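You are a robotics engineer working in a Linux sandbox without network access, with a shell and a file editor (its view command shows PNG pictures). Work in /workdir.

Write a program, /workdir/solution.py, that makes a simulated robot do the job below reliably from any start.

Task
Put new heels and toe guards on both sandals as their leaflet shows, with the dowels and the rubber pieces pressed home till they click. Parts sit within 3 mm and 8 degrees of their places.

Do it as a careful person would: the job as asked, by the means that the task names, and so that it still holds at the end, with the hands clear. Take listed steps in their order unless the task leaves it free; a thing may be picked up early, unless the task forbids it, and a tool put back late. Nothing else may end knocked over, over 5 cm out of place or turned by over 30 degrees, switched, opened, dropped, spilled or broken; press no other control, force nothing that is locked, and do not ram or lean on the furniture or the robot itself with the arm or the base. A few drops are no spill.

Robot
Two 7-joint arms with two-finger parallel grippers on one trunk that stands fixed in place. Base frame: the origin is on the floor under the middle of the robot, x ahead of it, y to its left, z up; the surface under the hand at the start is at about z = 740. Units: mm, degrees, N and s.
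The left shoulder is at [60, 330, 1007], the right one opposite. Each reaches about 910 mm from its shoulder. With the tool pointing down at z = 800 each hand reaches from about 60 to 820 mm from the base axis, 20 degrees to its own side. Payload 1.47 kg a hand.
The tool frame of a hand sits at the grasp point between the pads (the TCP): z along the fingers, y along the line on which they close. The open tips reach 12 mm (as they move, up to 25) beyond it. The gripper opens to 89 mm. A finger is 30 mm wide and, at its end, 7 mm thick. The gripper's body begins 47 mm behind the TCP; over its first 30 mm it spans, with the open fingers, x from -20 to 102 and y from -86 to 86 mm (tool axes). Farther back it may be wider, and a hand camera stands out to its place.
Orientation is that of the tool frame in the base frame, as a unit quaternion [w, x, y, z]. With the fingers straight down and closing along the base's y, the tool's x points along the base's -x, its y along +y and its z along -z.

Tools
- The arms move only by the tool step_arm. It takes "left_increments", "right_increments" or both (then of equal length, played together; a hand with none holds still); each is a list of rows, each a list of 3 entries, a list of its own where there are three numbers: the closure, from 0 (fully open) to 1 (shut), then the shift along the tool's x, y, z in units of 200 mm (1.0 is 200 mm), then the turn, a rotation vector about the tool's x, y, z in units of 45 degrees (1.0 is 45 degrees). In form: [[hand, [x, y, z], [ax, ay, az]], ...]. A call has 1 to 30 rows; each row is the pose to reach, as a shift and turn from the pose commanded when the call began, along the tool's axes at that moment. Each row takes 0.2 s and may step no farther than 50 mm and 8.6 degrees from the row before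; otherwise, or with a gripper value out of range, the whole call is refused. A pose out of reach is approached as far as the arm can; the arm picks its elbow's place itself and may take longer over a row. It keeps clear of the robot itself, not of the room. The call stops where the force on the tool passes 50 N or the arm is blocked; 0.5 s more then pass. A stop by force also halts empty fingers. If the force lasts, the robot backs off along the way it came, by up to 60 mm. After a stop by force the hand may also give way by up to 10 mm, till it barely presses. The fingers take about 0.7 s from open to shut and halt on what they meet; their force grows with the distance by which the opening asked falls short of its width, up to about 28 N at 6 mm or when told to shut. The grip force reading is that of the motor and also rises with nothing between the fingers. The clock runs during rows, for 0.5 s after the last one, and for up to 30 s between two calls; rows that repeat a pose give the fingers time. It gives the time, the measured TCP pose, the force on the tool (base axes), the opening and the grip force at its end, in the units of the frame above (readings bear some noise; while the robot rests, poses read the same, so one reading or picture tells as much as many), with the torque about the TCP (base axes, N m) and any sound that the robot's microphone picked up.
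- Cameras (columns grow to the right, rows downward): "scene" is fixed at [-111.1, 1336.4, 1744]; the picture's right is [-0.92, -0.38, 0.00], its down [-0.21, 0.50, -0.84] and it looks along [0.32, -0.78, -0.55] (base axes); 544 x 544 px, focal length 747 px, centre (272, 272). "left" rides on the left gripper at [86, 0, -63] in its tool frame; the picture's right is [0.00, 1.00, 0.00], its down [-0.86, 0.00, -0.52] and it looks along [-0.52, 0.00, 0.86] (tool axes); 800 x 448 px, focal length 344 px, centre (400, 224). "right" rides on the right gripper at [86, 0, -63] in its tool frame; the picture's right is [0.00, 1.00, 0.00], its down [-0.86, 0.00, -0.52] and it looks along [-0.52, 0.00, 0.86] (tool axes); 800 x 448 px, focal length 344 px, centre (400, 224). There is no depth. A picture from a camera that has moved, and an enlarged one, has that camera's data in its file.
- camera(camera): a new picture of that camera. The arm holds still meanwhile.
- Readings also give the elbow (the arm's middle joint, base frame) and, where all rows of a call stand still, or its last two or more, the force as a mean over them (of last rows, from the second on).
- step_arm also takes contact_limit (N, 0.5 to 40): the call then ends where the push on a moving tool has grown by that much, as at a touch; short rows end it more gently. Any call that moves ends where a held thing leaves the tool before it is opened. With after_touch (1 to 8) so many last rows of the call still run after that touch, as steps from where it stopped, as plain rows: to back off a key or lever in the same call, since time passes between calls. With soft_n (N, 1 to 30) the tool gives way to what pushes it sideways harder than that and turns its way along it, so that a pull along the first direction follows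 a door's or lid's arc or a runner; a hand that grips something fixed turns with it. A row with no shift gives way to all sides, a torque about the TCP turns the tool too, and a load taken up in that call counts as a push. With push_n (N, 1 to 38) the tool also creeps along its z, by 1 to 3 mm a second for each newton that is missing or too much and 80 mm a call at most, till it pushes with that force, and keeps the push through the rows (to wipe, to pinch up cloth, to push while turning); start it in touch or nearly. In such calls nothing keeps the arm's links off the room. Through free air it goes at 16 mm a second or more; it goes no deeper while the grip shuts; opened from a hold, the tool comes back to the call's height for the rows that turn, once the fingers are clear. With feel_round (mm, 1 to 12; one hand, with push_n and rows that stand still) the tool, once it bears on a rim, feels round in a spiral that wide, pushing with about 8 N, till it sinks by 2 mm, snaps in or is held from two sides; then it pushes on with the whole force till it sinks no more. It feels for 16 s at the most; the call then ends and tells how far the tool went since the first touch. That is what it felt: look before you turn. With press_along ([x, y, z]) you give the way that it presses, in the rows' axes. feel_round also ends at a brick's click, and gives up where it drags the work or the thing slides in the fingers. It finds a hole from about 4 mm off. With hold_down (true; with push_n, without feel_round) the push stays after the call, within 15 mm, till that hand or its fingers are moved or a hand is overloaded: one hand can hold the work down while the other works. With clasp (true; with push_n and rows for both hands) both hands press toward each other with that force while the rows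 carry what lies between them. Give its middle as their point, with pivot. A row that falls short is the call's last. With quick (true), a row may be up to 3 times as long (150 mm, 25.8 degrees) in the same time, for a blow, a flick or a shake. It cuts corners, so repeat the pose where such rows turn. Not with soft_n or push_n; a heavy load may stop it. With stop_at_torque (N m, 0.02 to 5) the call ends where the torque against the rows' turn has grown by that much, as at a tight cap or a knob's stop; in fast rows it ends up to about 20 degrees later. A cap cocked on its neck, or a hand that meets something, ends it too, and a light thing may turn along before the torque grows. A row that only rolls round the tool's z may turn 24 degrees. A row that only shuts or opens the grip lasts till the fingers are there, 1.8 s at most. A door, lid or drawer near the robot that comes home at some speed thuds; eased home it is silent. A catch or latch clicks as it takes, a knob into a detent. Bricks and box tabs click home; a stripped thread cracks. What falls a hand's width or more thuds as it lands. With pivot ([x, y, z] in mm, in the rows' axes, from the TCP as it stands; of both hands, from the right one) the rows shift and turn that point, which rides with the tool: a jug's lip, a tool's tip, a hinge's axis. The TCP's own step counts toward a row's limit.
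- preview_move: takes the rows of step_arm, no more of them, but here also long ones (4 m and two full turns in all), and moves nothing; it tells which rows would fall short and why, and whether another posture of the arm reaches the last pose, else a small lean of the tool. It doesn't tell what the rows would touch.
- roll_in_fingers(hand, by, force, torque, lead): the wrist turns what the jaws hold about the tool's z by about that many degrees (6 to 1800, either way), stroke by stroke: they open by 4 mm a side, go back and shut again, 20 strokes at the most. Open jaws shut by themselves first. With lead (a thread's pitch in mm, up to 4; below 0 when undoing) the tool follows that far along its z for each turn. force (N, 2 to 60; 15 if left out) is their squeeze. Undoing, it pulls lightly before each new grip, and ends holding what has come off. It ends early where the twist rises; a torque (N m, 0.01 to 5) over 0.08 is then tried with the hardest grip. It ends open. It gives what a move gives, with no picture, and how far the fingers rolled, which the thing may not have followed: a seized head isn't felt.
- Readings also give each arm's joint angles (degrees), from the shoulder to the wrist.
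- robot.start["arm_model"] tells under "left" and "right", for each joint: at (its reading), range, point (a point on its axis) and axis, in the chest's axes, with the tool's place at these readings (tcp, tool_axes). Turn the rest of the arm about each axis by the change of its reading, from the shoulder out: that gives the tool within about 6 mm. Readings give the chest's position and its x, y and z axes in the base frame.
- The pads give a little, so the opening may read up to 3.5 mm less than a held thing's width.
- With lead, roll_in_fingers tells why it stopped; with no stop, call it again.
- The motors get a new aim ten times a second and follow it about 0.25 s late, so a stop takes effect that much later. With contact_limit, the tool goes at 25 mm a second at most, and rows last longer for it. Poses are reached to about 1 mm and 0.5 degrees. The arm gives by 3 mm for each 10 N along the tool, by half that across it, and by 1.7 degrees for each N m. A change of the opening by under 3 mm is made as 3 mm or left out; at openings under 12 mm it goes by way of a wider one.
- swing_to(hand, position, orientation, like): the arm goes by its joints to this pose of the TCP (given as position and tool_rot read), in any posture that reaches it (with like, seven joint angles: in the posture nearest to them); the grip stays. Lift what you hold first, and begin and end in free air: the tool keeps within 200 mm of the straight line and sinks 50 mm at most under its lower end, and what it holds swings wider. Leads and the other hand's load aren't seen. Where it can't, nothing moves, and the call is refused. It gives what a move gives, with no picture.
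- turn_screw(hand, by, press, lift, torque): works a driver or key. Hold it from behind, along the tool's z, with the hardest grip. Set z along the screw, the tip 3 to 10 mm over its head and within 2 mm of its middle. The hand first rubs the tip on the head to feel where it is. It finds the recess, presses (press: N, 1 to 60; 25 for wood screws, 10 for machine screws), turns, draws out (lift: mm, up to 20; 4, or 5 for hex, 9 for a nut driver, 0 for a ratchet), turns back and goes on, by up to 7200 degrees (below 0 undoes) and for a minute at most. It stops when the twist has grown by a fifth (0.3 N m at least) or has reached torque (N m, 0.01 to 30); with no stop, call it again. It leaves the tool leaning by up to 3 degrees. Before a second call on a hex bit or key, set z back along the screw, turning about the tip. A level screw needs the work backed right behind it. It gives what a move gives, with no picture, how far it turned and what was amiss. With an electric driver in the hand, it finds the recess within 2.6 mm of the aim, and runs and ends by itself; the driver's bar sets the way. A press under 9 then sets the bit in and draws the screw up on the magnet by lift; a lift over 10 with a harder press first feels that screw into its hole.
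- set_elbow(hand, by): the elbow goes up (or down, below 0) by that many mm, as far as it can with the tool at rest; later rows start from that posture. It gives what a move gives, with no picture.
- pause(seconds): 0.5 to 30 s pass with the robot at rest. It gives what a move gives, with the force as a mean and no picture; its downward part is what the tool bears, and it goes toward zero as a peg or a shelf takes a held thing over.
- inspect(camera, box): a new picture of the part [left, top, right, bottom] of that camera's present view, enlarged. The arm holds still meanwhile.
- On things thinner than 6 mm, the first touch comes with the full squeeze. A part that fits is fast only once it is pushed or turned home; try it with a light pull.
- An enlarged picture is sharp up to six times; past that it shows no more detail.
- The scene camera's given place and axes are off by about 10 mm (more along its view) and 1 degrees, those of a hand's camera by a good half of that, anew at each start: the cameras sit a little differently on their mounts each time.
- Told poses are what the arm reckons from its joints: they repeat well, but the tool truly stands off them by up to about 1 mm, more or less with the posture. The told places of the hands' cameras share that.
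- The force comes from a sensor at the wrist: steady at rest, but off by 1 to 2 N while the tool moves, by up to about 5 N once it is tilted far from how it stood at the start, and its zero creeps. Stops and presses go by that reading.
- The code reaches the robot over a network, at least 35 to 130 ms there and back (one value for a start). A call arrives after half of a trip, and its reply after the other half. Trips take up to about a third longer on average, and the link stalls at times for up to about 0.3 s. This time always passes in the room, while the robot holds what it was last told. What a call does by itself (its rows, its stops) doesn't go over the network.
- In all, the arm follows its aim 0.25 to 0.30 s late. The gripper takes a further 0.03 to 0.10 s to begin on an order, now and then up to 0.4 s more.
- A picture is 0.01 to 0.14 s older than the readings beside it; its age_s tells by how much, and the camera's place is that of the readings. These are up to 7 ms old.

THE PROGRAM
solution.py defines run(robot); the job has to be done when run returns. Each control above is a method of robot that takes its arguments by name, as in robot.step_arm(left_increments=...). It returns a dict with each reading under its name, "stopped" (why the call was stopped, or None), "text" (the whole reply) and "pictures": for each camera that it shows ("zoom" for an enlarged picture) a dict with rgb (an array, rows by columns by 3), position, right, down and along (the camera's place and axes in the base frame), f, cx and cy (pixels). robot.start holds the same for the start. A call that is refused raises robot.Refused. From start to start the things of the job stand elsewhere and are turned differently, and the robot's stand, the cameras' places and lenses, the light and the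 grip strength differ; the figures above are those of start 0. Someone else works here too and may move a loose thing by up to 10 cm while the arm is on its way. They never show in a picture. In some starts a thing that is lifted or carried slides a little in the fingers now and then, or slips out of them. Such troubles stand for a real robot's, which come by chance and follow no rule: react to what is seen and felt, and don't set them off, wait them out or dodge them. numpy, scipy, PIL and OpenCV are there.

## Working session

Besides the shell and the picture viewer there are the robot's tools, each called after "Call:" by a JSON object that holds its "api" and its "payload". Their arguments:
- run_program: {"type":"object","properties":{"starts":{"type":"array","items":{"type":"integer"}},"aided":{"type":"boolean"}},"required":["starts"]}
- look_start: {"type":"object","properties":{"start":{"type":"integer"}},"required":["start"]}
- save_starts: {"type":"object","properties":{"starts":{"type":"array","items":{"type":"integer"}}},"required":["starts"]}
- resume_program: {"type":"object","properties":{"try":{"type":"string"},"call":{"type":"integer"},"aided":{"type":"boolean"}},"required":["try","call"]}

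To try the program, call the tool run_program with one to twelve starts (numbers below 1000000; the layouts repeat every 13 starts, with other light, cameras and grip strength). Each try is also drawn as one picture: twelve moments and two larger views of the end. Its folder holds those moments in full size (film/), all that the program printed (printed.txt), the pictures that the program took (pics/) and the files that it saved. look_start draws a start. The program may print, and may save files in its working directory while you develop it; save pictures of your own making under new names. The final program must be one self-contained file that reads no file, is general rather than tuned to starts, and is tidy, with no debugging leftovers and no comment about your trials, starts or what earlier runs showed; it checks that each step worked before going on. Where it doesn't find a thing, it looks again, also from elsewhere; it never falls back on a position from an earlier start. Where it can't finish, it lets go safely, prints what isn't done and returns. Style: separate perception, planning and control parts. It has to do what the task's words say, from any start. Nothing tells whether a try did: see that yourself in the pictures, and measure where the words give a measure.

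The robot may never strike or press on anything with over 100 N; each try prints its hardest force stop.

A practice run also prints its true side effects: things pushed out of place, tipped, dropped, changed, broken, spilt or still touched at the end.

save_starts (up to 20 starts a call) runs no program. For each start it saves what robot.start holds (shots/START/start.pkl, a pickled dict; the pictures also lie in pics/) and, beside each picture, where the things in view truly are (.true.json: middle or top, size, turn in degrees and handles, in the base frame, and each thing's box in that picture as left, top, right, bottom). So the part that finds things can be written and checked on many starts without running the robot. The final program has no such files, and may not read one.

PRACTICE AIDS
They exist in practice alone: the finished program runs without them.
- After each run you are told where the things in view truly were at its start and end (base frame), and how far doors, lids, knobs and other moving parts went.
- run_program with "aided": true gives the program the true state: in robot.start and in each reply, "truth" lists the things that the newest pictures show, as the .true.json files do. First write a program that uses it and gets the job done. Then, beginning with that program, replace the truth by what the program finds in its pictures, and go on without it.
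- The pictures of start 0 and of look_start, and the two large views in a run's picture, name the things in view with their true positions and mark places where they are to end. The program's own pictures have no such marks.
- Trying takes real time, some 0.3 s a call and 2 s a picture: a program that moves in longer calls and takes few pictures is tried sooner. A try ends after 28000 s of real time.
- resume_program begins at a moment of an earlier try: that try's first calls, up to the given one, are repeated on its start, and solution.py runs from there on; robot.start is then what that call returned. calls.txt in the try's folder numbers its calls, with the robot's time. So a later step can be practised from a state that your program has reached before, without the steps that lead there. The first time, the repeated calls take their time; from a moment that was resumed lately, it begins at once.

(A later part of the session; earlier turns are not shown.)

```bash
cd /workdir && cat src/b_perception.py
```

```text
# =============================================================================
# Perception
# =============================================================================

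# The camera on a hand as it should sit, in the tool's axes: picture's right, its down, line of sight.
MOUNT = np.array([[0.0, -0.8562, -0.5167, 86.0],
                  [1.0, 0.0, 0.0, 0.0],
                  [0.0, -0.5167, 0.8562, -63.0],
                  [0.0, 0.0, 0.0, 1.0]])
CAMERA_TILT = 31.1

Fit = namedtuple("Fit", "pose support")


def finger_reach(opening):
    """How far the finger tips stand beyond the TCP: they swing forward as they close."""
    return -30.0 + np.sqrt(55.0 ** 2 - (opening / 2 - 8.9) ** 2)


def finger_boxes(opening):
    """The fingers as boxes (x0, x1, y0, y1, z0, z1) in the tool's axes."""
    inner, tip = opening / 2, finger_reach(opening)
    boxes = [(-15.5, 15.5, inner, inner + 7, tip - 42, tip), (-12, 12, inner + 5, inner + 14, tip - 55, tip - 8)]
    return boxes + [(x0, x1, -y1, -y0, z0, z1) for x0, x1, y0, y1, z0, z1 in boxes]


class View:
    """A picture of a hand's camera, tied to the pose of the tool."""

    def __init__(self, picture, tcp, opening, mount):
        self.rgb = np.float32(picture["rgb"])
        self.focal = float(picture["f"])
        self.centre = np.array([picture["cx"], picture["cy"]], float) - 0.5
        axes = np.array([picture["right"], picture["down"], picture["along"]], float).T
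        self.tool = shift(*tcp)
        self.tool[:3, :3] = Rotation.from_matrix(axes @ MOUNT[:3, :3].T).as_matrix()
        self.opening = opening
        self.camera = self.tool @ mount
        self._field = None

    @property
    def eye(self):
        return self.camera[:3, 3]

    def project(self, points):
        rays = (np.asarray(points, float) - self.eye) @ self.camera[:3, :3]
        return self.centre + self.focal * rays[..., :2] / np.maximum(rays[..., 2:], 1.0)

    def pixel_size(self, point):
        return float(np.dot(point - self.eye, self.camera[:3, 2])) / self.focal

    def shows(self, points, margin=3.0):
        """Which points lie in the picture and are not hidden by the fingers."""
        pixels = self.project(points)
        shown = np.all((pixels > margin) & (pixels < np.array(self.rgb.shape[1::-1]) - 1 - margin), axis=-1)
        to_tool = inverse(self.tool)
        eye = carry(to_tool, self.eye)
        rays = carry(to_tool, points) - eye
        rays[np.abs(rays) < 1e-6] = 1e-6
        for bounds in finger_boxes(self.opening + 1.0):
            cuts = (np.reshape(bounds, (3, 2)) - eye[:, None]) / rays[..., None]
            enter, leave = cuts.min(-1).max(-1), cuts.max(-1).min(-1)
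            shown &= ~((enter < leave) & (enter < 0.99))
        return shown

    def colours(self, points):
        return sample(self.rgb, self.project(points))

    @property
    def field(self):
        if self._field is None:
            self._field = edge_field(self.rgb)
        return self._field


def sample(image, pixels):
    """The image at pixel places of any array shape."""
    pixels = np.float32(pixels)
    flat = pixels.reshape(-1, 2)
    rows = np.resize(flat, (len(flat) // 1024 + 1, 1024, 2))
    values = cv2.remap(image, rows, None, cv2.INTER_LINEAR, borderMode=cv2.BORDER_REPLICATE)
    return values.reshape(-1, *image.shape[2:])[:len(flat)].reshape(*pixels.shape[:-1], *image.shape[2:])


def edge_field(rgb):
    """Sharp edges as unit vectors of twice their angle, whatever their contrast; soft shadows drop out."""
    levels = cv2.GaussianBlur(np.log(rgb + 16.0), (0, 0), 0.9)
    slopes = [cv2.Sobel(levels, cv2.CV_32F, dx, 1 - dx, scale=0.125) for dx in (1, 0)]
    gx, gy = [slope - 0.8 * cv2.GaussianBlur(slope, (0, 0), 3.0) for slope in slopes]
    power = (gx * gx + gy * gy).sum(2)
    peak = cv2.dilate(power, np.ones((5, 5), np.uint8))
    field = np.dstack([(gx * gx - gy * gy).sum(2), (2 * gx * gy).sum(2)])
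    return field / (peak + 0.012 ** 2)[..., None]


def scan_plane(view, shape, z, area, yaws, cell=1.0):
    """How well the shape's upper face, level at height z, matches at each place of the area and each yaw.

    The area is (x0, x1, y0, y1). Returns the scores [yaw, y, x] with the x and y of the grid.
    """
    points = np.vstack([p for p, _, normal in shape.lines if normal[2] > 0])[:, :2]
    directions = np.vstack([d for _, d, normal in shape.lines if normal[2] > 0])
    border = int(np.linalg.norm(points, axis=1).max() / cell) + 3
    xs = np.arange(area[0] - border * cell, area[1] + border * cell, cell)
    ys = np.arange(area[2] - border * cell, area[3] + border * cell, cell)
    plane = np.dstack([*np.meshgrid(xs, ys), np.full((len(ys), len(xs)), z)])
    pixels = view.project(plane)
    step = np.median(np.linalg.norm(np.diff(pixels, axis=0), axis=-1))
    smooth = cv2.GaussianBlur(view.rgb, (0, 0), 0.4 * step) if step > 1.3 else view.rgb
    field = edge_field(sample(smooth, pixels)) * view.shows(plane)[..., None]
    field = cv2.GaussianBlur(field, (0, 0), 1.0)
    size = [fft.next_fast_len(n) for n in field.shape[:2]]
    spectrum = fft.fft2(np.complex64(field[..., 0] + 1j * field[..., 1]), size)
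    scores = []
    for yaw in yaws:
        spin = np.exp(1j * np.radians(yaw))
        spots = (points[:, 0] + 1j * points[:, 1]) * spin / cell
        kernel = np.zeros(size, np.complex64)
        np.add.at(kernel, (np.rint(spots.imag).astype(int), np.rint(spots.real).astype(int)),
                  -((directions[:, 0] + 1j * directions[:, 1]) * spin) ** 2 / len(points))
        match = fft.ifft2(spectrum * np.conj(fft.fft2(kernel))).real
        scores.append(match[border:len(ys) - border, border:len(xs) - border])
    return np.array(scores), xs[border:-border], ys[border:-border]


def best_matches(scores, xs, ys, yaws, count, apart):
    """The highest peaks of a scan as (x, y, yaw, score)."""
    best = scores.max(0)
    window = 2 * int(apart / (xs[1] - xs[0])) + 1
    rows, columns = np.nonzero((best == ndimage.maximum_filter(best, window)) & (best > 0.05))
    order = np.argsort(-best[rows, columns])[:count]
    return [(xs[j], ys[i], yaws[scores[:, i, j].argmax()], best[i, j]) for i, j in zip(rows[order], columns[order])]


def edge_offsets(view, pixels, normals, reach, spread):
    """For each pixel, how far along its normal the likeliest edge lies, and how sure that is."""
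    steps = np.arange(-np.ceil(reach) - 2, np.ceil(reach) + 2.1, 0.5)
    tangents = normals[:, ::-1] * (1, -1)
    line = pixels[:, None] + steps[:, None] * normals[:, None]
    profile = sum(sample(view.rgb, line + side * tangents[:, None]) for side in (-1.5, -0.5, 0.5, 1.5)) / 4
    slope = 2 * ndimage.gaussian_filter1d(profile, 1.6, axis=1, order=1)
    contrast = np.linalg.norm(slope, axis=2)
    strength = contrast / (ndimage.uniform_filter1d(profile.mean(2), 7, axis=1) + 25.0)
    middle = contrast[:, 1:-1]
    peaks = (middle >= contrast[:, :-2]) & (middle > contrast[:, 2:])
    bend = np.minimum(contrast[:, :-2] - 2 * middle + contrast[:, 2:], -1e-6)
    places = steps[1:-1] + 0.25 * np.clip((contrast[:, :-2] - contrast[:, 2:]) / bend, -1, 1)
    strength = strength[:, 1:-1]
    sureness = peaks * strength ** 2 / (strength ** 2 + 0.02 ** 2) * np.exp(-0.5 * (places / spread) ** 2)
    rows, choice = np.arange(len(pixels)), (sureness * strength ** 0.3).argmax(1)
    return places[rows, choice], sureness[rows, choice]


def visible_edges(view, shape, pose, hidden=None):
    """The shape's edge points that show in the view (own axes), their pixels and their normals there."""
    points, directions = shape.edges(carry(inverse(pose), view.eye))
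    world = carry(pose, points)
    shown = view.shows(world)
    if hidden is not None:
        shown &= ~hidden(world)
    pixels = view.project(world[shown])
    tangents = view.project(carry(pose, points[shown] + 0.1 * directions[shown])) - pixels
    normals = tangents[:, ::-1] * (1, -1) / (np.linalg.norm(tangents, axis=1, keepdims=True) + 1e-9)
    return points[shown], pixels, normals, shown.mean()


def fit_shape(view, shape, pose, freedom, reach=3.0, hidden=None):
    """Moves the shape onto the edges of the picture.

    freedom tells how far it is likely to be off along and about each of its own axes. The support is the
    share of its edges that the picture bears out.
    """
    freedom = np.asarray(freedom, float)
    free = np.nonzero(freedom)[0]
    change = np.zeros(6)
    size = view.pixel_size(carry(pose, shape.middle))
    if size <= 0:
        return Fit(pose, 0.0)
    finest = max(0.25 / size, 0.8)
    for spread in list(np.geomspace(max(reach / size, finest), finest, 6)) + [finest] * 2:
        points, pixels, normals, share = visible_edges(view, shape, pose @ offset(change), hidden)
        if share < 0.3:
            return Fit(pose, 0.0)
        places, sureness = edge_offsets(view, pixels, normals, 2 * spread, spread)
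        if len(free):
            nudged = [view.project(carry(pose @ offset(change + 0.01 * np.eye(6)[k]), points)) for k in free]
            slopes = np.stack([((other - pixels) * normals).sum(1) / 0.01 for other in nudged], 1)
            weights = sureness / (1.5 * spread) ** 2
            normal = slopes.T @ (weights[:, None] * slopes) + np.diag(freedom[free] ** -2.0)
            change[free] += np.linalg.solve(normal, slopes.T @ (weights * places) - change[free] / freedom[free] ** 2)
    return Fit(pose @ offset(change), float(sureness.mean()) * min(1.0, share / 0.6))


def find_stand(view, table_z):
    """The stand's pose from the two heel seats, which lie side by side; None if they do not show."""
    z = table_z + SEAT_HEIGHT
    yaws = np.arange(-40, 41, 4.0)
    scores, xs, ys = scan_plane(view, SEAT, z, (150, 750, -400, 400), yaws, cell=1.25)
    for k, yaw in enumerate(yaws):
        loose = ndimage.maximum_filter(scores[k], 5)
        across = np.array([np.cos(np.radians(yaw)), -np.sin(np.radians(yaw))]) * SANDAL_Y[0] / 1.25
        scores[k] = np.minimum(*[ndimage.shift(loose, side * across, order=1) for side in (1, -1)])
    for x, y, yaw, _ in best_matches(scores, xs, ys, yaws, 3, 20.0):
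        fit = fit_shape(view, HOLES, shift(x, y, z) @ turn(z=yaw), (4, 4, 6, 0, 0, 3), reach=3.0)
        if fit.support > 0.5:
            return fit.pose
    return None


def find_holes(view, stand, leeway):
    """The pixels of those heel holes that show clearly, by their numbers."""
    x, y, z = place_of(stand)
    yaws = [yaw_of(stand)]
    scan = scan_plane(view, HOLES, z, (x - leeway, x + leeway, y - leeway, y + leeway), yaws)
    found = {}
    for x, y, _, _ in best_matches(*scan, yaws, 1, leeway):
        row = fit_shape(view, HOLES, placed_at(stand, (x, y, z)), (3, 3, 6, 0, 0, 2), reach=2.5).pose
        for number, place in enumerate(HOLE_PLACES):
            hole = fit_shape(view, HOLE, row @ shift(*place), (1, 1, 0, 0, 0, 0), reach=0.8)
            if hole.support > 0.6 and view.shows(carry(hole.pose, HOLE.corners)).all():
                found[number] = view.project(place_of(hole.pose))
    return found


def calibrate(sightings, stand):
    """The camera's true mount and the stand's pose that best explain the holes seen from many sides.

    Returns them with the remaining misfit in mm.
    """
    def unpack(values):
        return MOUNT @ offset(values[:6]), stand @ shift(*values[6:9]) @ turn(z=values[9])

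    def misfits(values):
        mount, pose = unpack(values)
        errors = []
        for view, holes in sightings:
            view.camera = view.tool @ mount
            for number, pixel in holes.items():
                point = carry(pose, HOLE_PLACES[number])
                errors.extend((view.project(point) - pixel) * view.pixel_size(point))
        return np.r_[errors, 0.25 * values / (5, 5, 5, 0.7, 0.7, 0.7, 15, 15, 15, 5)]

    result = least_squares(misfits, np.zeros(10), loss="soft_l1", f_scale=0.3)
    return (*unpack(result.x), float(np.sqrt(np.mean(misfits(result.x)[:-10] ** 2))))
```

```bash
cd /workdir && cat src/c_planning.py src/d_control.py; cat solution.py; cat dev2.py; cat sheet.py
```

```text
# =============================================================================
# Planning
# =============================================================================

def tool_pose(position, yaw, pitch=0.0):
    """Fingers down; at yaw 0 the camera is on the robot's side. Pitch leans the hand toward its camera."""
    return shift(*position) @ turn(z=yaw) @ DOWN @ turn(y=-pitch)


def looking_down(position, yaw):
    """The tool's pose with its camera at the position, looking straight down."""
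    return tool_pose(position, yaw, -CAMERA_TILT) @ shift(*-place_of(MOUNT))


def lean_and_yaw(tool):
    lean = swing([0, 0, -1], tool[:3, 2])
    return lean, yaw_of(inverse(turn(*lean)) @ tool @ DOWN)


def bearing(shoulder, tool):
    x, y = tool[:2, 3] - shoulder
    return np.degrees(np.arctan2(y, x))


def wrist_roll(shoulder, tool):
    """How far the wrist is rolled, from 0 to 360; it cannot pass through 0."""
    return (lean_and_yaw(tool)[1] - bearing(shoulder, tool)) % 360.0


def poses_agree(a, b, distance, angle):
    difference = inverse(a) @ b
    return np.linalg.norm(place_of(difference)) < distance and np.linalg.norm(rotation_vector(difference)) < angle


# =============================================================================
# Control
# =============================================================================

FULL_OPENING = 88.8


class Arm:
    """One arm with its gripper and camera. It keeps track of the pose last commanded, its aim."""

    def __init__(self, robot, side, readings):
        self.robot, self.side, self.readings = robot, side, readings
        self.sign = 1 if side == "left" else -1
        self.shoulder = np.array([60.0, 330.0 * self.sign])
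        self.aim = self.pose
        self.closure = 1.0 - min(self.opening / FULL_OPENING, 1.0)
        self.holding = False
        self.sounds = []
        self.mount = MOUNT
        self.stand = None

    @property
    def pose(self):
        w, x, y, z = self.readings[self.side + "_tool_rot"]
        pose = shift(*self.readings[self.side + "_position"])
        pose[:3, :3] = Rotation.from_quat([x, y, z, w]).as_matrix()
        return pose

    @property
    def force(self):
        return np.array(self.readings[self.side + "_wrist_force"], float)

    @property
    def opening(self):
        return float(self.readings[self.side + "_grip_width"])

    def _path(self, goal, step):
        """Poses from the aim to the goal; the wrist rolls the way round that keeps it within its range."""
        (lean0, yaw0), (lean1, yaw1) = lean_and_yaw(self.aim), lean_and_yaw(goal)
        present = 180.0 + self.sign * self.readings[self.side + "_joint angles"][6]
        start = present + wrap(wrist_roll(self.shoulder, self.aim) - present)
        sweep = wrap(bearing(self.shoulder, goal) - bearing(self.shoulder, self.aim))
        roll = wrap(yaw1 - yaw0)
        if abs(roll) > 20.0 or not -20.0 < start + roll - sweep < 380.0:
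            roll = wrist_roll(self.shoulder, goal) - start + sweep
        way = place_of(goal) - place_of(self.aim)
        count = int(max(np.linalg.norm(way) / step, np.hypot(roll, np.linalg.norm(lean1 - lean0)) / 7.5)) + 1
        return [shift(*(place_of(self.aim) + t * way)) @ turn(*(lean0 + t * (lean1 - lean0)))
                @ turn(z=yaw0 + t * roll) @ DOWN for t in np.arange(1, count + 1) / count]

    def _play(self, poses, **options):
        """One call of step_arm. Tells whether it ran to its end."""
        start, back = self.aim, inverse(self.aim)
        rows = [[self.closure, (place_of(back @ pose) / 200).tolist(), (rotation_vector(back @ pose) / 45).tolist()]
                for pose in poses]
        reply = self.robot.step_arm(**{self.side + "_increments": rows}, **options)
        self.readings.update(reply)
        self.sounds += [line for line in reply["text"].splitlines() if line.startswith("heard")]
        self.aim = poses[-1]
        if reply["stopped"]:
            way = place_of(poses[-1]) - place_of(start)
            done = np.dot(place_of(self.pose) - place_of(start), way) / max(np.dot(way, way), 1e-6)
            on_line = placed_at(start, place_of(start) + done * way)
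            self.aim = on_line if poses_agree(on_line, self.pose, 1.5, 1.0) else self.pose
        if self.holding and self.opening < self.holding - 4.0:
            self.holding = False
            raise Slipped("it left the fingers")
        return not reply["stopped"]

    def move(self, goal, step=40.0, touch=None):
        """Goes straight to the goal; with touch, only till the push has grown by so many N. Tells if it got there."""
        path = self._path(goal, step)
        options = {} if touch is None else {"contact_limit": touch}
        return all(self._play(path[k:k + 22], **options) for k in range(0, len(path), 22))

    def reach(self, goal, step=40.0):
        """Goes to the goal through free air and makes sure that it is there."""
        for _ in range(3):
            self.move(goal, step)
            if poses_agree(self.pose, goal, 1.5, 1.0):
                return
            self.aim = self.pose
        if not poses_agree(self.pose, goal, 4.0, 3.0):
            raise Trouble("the %s arm does not get to %s" % (self.side, np.round(place_of(goal))))

    def set_opening(self, opening):
        self.holding = False
        self.closure = float(np.clip(1.0 - opening / FULL_OPENING, 0.0, 1.0))
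        self._play([self.aim])

    def look(self, zoom_on=None, zoom=2.0):
        """A new view; enlarged around a point if one is given."""
        if zoom_on is None:
            picture = self.robot.camera(camera=self.side)["pictures"][self.side]
        else:
            lens = self.robot.start["pictures"][self.side]
            size = np.array(lens["rgb"].shape[1::-1], float)
            ray = carry(inverse(self.pose @ self.mount), zoom_on)
            half = size / zoom / 2
            middle = np.clip((lens["cx"], lens["cy"]) + lens["f"] * ray[:2] / ray[2], half, size - half)
            frame = [int(round(value)) for value in np.r_[middle - half, middle + half]]
            picture = self.robot.inspect(camera=self.side, box=frame)["pictures"]["zoom"]
        return View(picture, place_of(self.pose), self.opening, self.mount)

import sys; sys.path.insert(0,'/workdir')
from dev2 import *
def run(robot):
    a=B(robot); L='left'; R='right'
    a.go(L,[400,150,1000],Rz(90)@DOWN); a.go(L,[400,150,1000],Rz(180)@DOWN);a.go(L,[400,150,1000],Rz(270)@DOWN)
    a.go(L,[400,100,1000],Rx(-55)@Rz(270)@DOWN)
    for X,yaw,w,th in (([378.5,-165],-108,33,-108),([468,-194],81,49,-99)):
        a.go(R,[X[0],X[1],900],Rz(th/2)@DOWN,G(w+16))
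        a.go(R,[X[0],X[1],820],Rz(th)@DOWN)
        a.go(R,[X[0],X[1],766 if w<40 else 764.5],step=5,contact_limit=4)
        a.go(R,g=1)
        a.go(R,[X[0],X[1],820])
        a.pic(R,[[X[0],X[1],800]],400)
        a.go(R,[400,-170,1000])
        a.go(R,[400,-170,1000],Rz(-90)@DOWN)
        a.go(R,[400,-100,1000],Rx(75)@Rz(-90)@DOWN)
        a.pic(L,[[400,-78,994]],140)
        a.go(R,[400,-170,1000],Rz(-90)@DOWN)
        a.go(R,[X[0],X[1],820],Rz(th)@DOWN)
        a.go(R,[X[0],X[1],766 if w<40 else 764.5],step=5,contact_limit=4)
        a.go(R,g=G(w+16))
        a.go(R,[X[0],X[1],900])
    a.save()
from dev import *
def G(w): return 1-w/88.8
class B(A):
    def __init__(s,robot):
        super().__init__(robot)
        s.c={h:(np.array(s.s[h+'_position']),qR(s.s[h+'_tool_rot'])) for h in('left','right')}
    def sync(s,h): s.c[h]=(np.array(s.s[h+'_position']),qR(s.s[h+'_tool_rot']))
    def go(s,h,p=None,R=None,g=None,step=35,hold=0,tag='',**k):
        if g is None: g=s.g[h]
        s.g[h]=g
        p0,R0=s.c[h]
        if R is None: R=R0
        if p is None: p=p0
        d=R0.T@(np.array(p)-p0); w=Rot.from_matrix(R0.T@R).as_rotvec(degrees=True)
        n=int(max(1,np.ceil(np.linalg.norm(d)/step),np.ceil(np.linalg.norm(w)/8)))
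        rows=[[g,list(d*(i/n)/200),list(w*(i/n)/45)] for i in range(1,n+1)]
        rows+=[rows[-1]]*hold
        s.s=r=s.r.step_arm(**{h+'_increments':rows[:30]},**k)
        s.c[h]=(np.array(p,float),R)
        s.rep(h,tag)
    def rep(s,h,tag=''):
        r=s.s; p,R=s.c[h]
        ex=[l for l in r['text'].split('\n') if not l.startswith(('left','right','chest','clock'))]
        print(tag,r['clock'],r[h+'_position'],'e',(r[h+'_position']-p).round(1),Rot.from_matrix(qR(r[h+'_tool_rot'])@R.T).as_rotvec(degrees=True).round(1),'F',r[h+'_wrist_force'],'w',r[h+'_grip_width'],[e[:150] for e in ex])
    def pause(s,h,t): s.s=s.r.pause(seconds=t); s.rep(h,'pause')
import sys,cv2,numpy as np
def sheet(ims,out,cols=3,w=600,labels=None):
    ts=[]
    for i,im in enumerate(ims):
        h=int(w*.56)
        s=min(w/im.shape[1],h/im.shape[0])
        t=np.zeros((h,w,3),np.uint8); r=cv2.resize(im,None,fx=s,fy=s,interpolation=cv2.INTER_AREA); t[:r.shape[0],:r.shape[1]]=r[:h,:w]
        cv2.putText(t,str(labels[i] if labels else i),(4,16),0,.55,(0,255,0),2); ts.append(t)
    while len(ts)%cols: ts.append(np.zeros_like(ts[0]))
    cv2.imwrite(out,np.vstack([np.hstack(ts[i:i+cols]) for i in range(0,len(ts),cols)]))
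if __name__=='__main__':
    fs=sys.argv[4:]
    sheet([cv2.imread(f) for f in fs],sys.argv[1],int(sys.argv[2]),int(sys.argv[3]),[f.split('/')[-1][:-4] for f in fs])
```

View /workdir/start0/pics/000_scene.png

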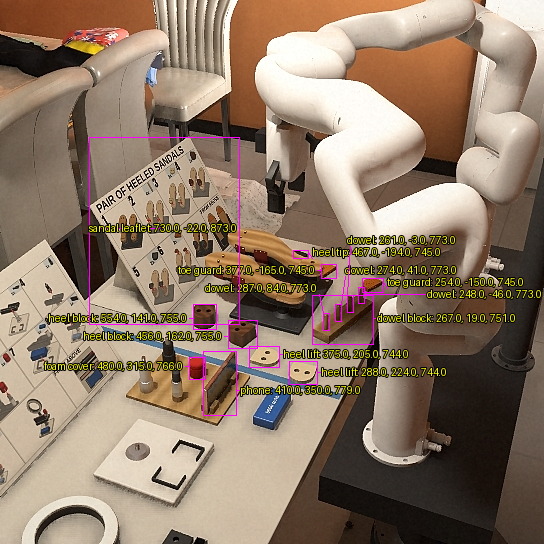

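```bash
cd /workdir && ls runs/003_start0/pics runs/005_start0/pics runs/008_start0/pics runs/009_start0/pics; python3 sheet.py pics/s3.png 3 640 runs/003_start0/pics/*.png; python3 sheet.py pics/s8.png 3 640 runs/008_start0/pics/*.png; python3 sheet.py pics/s9.png 3 640 runs/009_start0/pics/*.png; cat shots/0/pics/*scene*.true.json | head -80; cat dev.py
```

```text
runs/003_start0/pics:
000_left.json
000_left.png
000_right.json
000_right.png
000_scene.json
000_scene.png
003_left.json
003_left.png
004_zoom.json
004_zoom.png
005_zoom.json
005_zoom.png
008_left.json
008_left.png
009_zoom.json
009_zoom.png
011_left.json
011_left.png
012_zoom.json
012_zoom.png
015_left.json
015_left.png
016_zoom.json
016_zoom.png
018_left.json
018_left.png
019_zoom.json
019_zoom.png
022_left.json
022_left.png
023_zoom.json
023_zoom.png
024_zoom.json
024_zoom.png
026_left.json
026_left.png
027_zoom.json
027_zoom.png
029_left.json
029_left.png
031_zoom.json
031_zoom.png
033_left.json
033_left.png
034_zoom.json
034_zoom.png
038_left.json
038_left.png
039_zoom.json
039_zoom.png
040_zoom.json
040_zoom.png
044_left.json
044_left.png
045_zoom.json
045_zoom.png
046_zoom.json
046_zoom.png
050_left.json
050_left.png
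051_zoom.json
051_zoom.png
052_zoom.json
052_zoom.png
057_right.json
057_right.png
058_zoom.json
058_zoom.png
059_zoom.json
059_zoom.png

runs/005_start0/pics:
000_left.json
000_left.png
000_right.json
000_right.png
000_scene.json
000_scene.png
068_right.json
068_right.png
074_right.json
074_right.png
076_right.json
076_right.png

runs/008_start0/pics:
000_left.json
000_left.png
000_right.json
000_right.png
000_scene.json
000_scene.png
003_right.json
003_right.png
006_right.json
006_right.png
008_right.json
008_right.png
011_right.json
011_right.png
013_right.json
013_right.png
017_right.json
017_right.png
019_right.json
019_right.png
022_right.json
022_right.png
023_zoom.json
023_zoom.png
026_right.json
026_right.png
027_zoom.json
027_zoom.png
029_right.json
029_right.png
030_zoom.json
030_zoom.png
033_right.json
033_right.png
034_zoom.json
034_zoom.png
038_right.json
038_right.png
043_right.json
043_right.png
044_zoom.json
044_zoom.png
045_zoom.json
045_zoom.png
049_right.json
049_right.png
050_zoom.json
050_zoom.png
053_right.json
053_right.png
054_zoom.json
054_zoom.png
057_left.json
057_left.png
058_zoom.json
058_zoom.png
061_left.json
061_left.png
062_zoom.json
062_zoom.png
064_left.json
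064_left.png
065_zoom.json
065_zoom.png

runs/009_start0/pics:
000_left.json
000_left.png
000_right.json
000_right.png
000_scene.json
000_scene.png
013_right.json
013_right.png
014_zoom.json
014_zoom.png
019_left.json
019_left.png
020_zoom.json
020_zoom.png
034_right.json
034_right.png
035_zoom.json
035_zoom.png
040_left.json
040_left.png
041_zoom.json
041_zoom.png
{"time_s": 0.0, "things": [{"name": "heel lift", "centre": [288.0, 224.0, 744.0], "size": [53.0, 56.0, 8.0], "yaw": -175.0, "tilt": 0, "foot_top_z": [740.0, 748.0], "box": [289, 361, 317, 384]}, {"name": "heel block", "centre": [456.0, 162.0, 755.0], "size": [52.0, 55.0, 30.0], "yaw": 76.0, "tilt": 0, "foot_top_z": [740.0, 770.0], "box": [228, 320, 257, 348]}, {"name": "heel lift", "centre": [375.0, 205.0, 744.0], "size": [53.0, 56.0, 8.0], "yaw": -89.0, "tilt": 0, "foot_top_z": [740.0, 748.0], "box": [249, 346, 279, 367]}, {"name": "heel block", "centre": [554.0, 141.0, 755.0], "size": [52.0, 55.0, 30.0], "yaw": -158.0, "tilt": 0, "foot_top_z": [740.0, 770.0], "box": [193, 304, 216, 329]}, {"name": "dowel", "centre": [287.0, 84.0, 773.0], "size": [10.0, 10.0, 56.0], "yaw": -107.0, "tilt": 0, "foot_top_z": [745.0, 801.0], "box": [323, 313, 329, 330]}, {"name": "dowel", "centre": [274.0, 41.0, 773.0], "size": [10.0, 10.0, 56.0], "yaw": -107.0, "tilt": 0, "foot_top_z": [745.0, 801.0], "box": [335, 304, 341, 321]}, {"name": "heel tip", "centre": [467.0, -194.0, 745.0], "size": [47.0, 50.0, 10.0], "yaw": 81.0, "tilt": 0, "foot_top_z": [740.0, 750.0], "box": [293, 250, 308, 258]}, {"name": "toe guard", "centre": [254.0, -150.0, 745.0], "size": [52.0, 33.0, 10.0], "yaw": -116.0, "tilt": 0, "foot_top_z": [740.0, 750.0], "box": [362, 278, 383, 292]}, {"name": "dowel", "centre": [261.0, -3.0, 773.0], "size": [10.0, 10.0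, 56.0], "yaw": -107.0, "tilt": 0, "foot_top_z": [745.0, 801.0], "box": [347, 295, 353, 312]}, {"name": "dowel", "centre": [248.0, -46.0, 773.0], "size": [10.0, 10.0, 56.0], "yaw": -107.0, "tilt": 0, "foot_top_z": [745.0, 801.0], "box": [358, 287, 364, 303]}, {"name": "heel tip", "centre": [565.0, -199.0, 745.0], "size": [47.0, 50.0, 10.0], "yaw": 15.0, "tilt": 0, "foot_top_z": [740.0, 750.0]}, {"name": "toe guard", "centre": [377.0, -165.0, 745.0], "size": [52.0, 33.0, 10.0], "yaw": -108.0, "tilt": 0, "foot_top_z": [740.0, 750.0], "box": [321, 264, 336, 278]}, {"name": "sandal leaflet", "centre": [730.0, -22.0, 873.0], "size": [420.0, 193.0, 265.0], "yaw": -91.0, "tilt": 0, "foot_top_z": [740.0, 1005.0], "box": [89, 137, 239, 324]}, {"name": "dowel block", "centre": [267.0, 19.0, 751.0], "size": [170.0, 44.0, 22.0], "yaw": -107.0, "tilt": 0, "foot_top_z": [740.0, 762.0], "box": [312, 295, 373, 344]}, {"name": "phone", "centre": [410.0, 350.0, 779.0], "size": [128.0, 9.0, 62.0], "yaw": -90.0, "tilt": 0, "foot_top_z": [748.0, 810.0], "box": [203, 351, 236, 415]}, {"name": "foam cover", "centre": [480.0, 315.0, 766.0], "size": [32.0, 32.0, 36.0], "yaw": -90.0, "tilt": 0, "foot_top_z": [748.0, 784.0], "box": [189, 357, 205, 379]}]}import numpy as np, cv2, os, pickle
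from scipy.spatial.transform import Rotation as Rot
def qR(q): return Rot.from_quat([q[1],q[2],q[3],q[0]]).as_matrix()
DOWN=np.diag([-1.,1,-1])
def Rz(a): return Rot.from_euler('z',a,degrees=True).as_matrix()
def Ry(a): return Rot.from_euler('y',a,degrees=True).as_matrix()
def Rx(a): return Rot.from_euler('x',a,degrees=True).as_matrix()
class A:
    def __init__(s,robot): s.r=robot; s.s=robot.start; s.log=[]; s.g={'left':0,'right':0}
    def show(s,h):
        r=s.s
        extra={k:v for k,v in r.items() if k not in('text','truth','pictures') and not k.startswith(('left','right','chest'))}
        print(h,r[h+'_position'],r[h+'_tool_rot'],'F',r[h+'_wrist_force'],'T',r[h+'_wrist_torque'],'w',r[h+'_grip_width'],r[h+'_gripper_force'],'j',r[h+'_joint angles'],extra)
    def go(s,h,p,R=None,g=None,step=35,hold=2,**k):
        if g is None: g=s.g[h]
        s.g[h]=g
        p0=np.array(s.s[h+'_position']);R0=qR(s.s[h+'_tool_rot'])
        if R is None: R=R0
        d=R0.T@(np.array(p)-p0); w=Rot.from_matrix(R0.T@R).as_rotvec(degrees=True)
        n=int(max(1,np.ceil(np.linalg.norm(d)/step),np.ceil(np.linalg.norm(w)/8)))
        rows=[[g,list(d*(i/n)/200),list(w*(i/n)/45)] for i in range(1,n+1)]
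        rows+=[rows[-1]]*hold
        s.s=s.r.step_arm(**{h+'_increments':rows[:30]},**k)
        s.show(h)
    def pic(s,h,pts=(),size=134):
        p=s.r.camera(camera=h)['pictures'][h]
        s.log.append((h,dict(s.s,truth=None),p))
        for X in pts:
            d=np.array(X)-p['position']; u=p['cx']+p['f']*d@p['right']/(d@p['along']); v=p['cy']+p['f']*d@p['down']/(d@p['along'])
            w=size;hh=size*.56
            u=np.clip(u,w/2,800-w/2); v=np.clip(v,hh/2,448-hh/2)
            z=s.r.inspect(camera=h,box=[int(u-w/2),int(v-hh/2),int(u+w/2),int(v+hh/2)])['pictures']['zoom']
            s.log.append((h,dict(s.s,truth=None),z))
    def save(s): pickle.dump(s.log,open('log.pkl','wb'))
```

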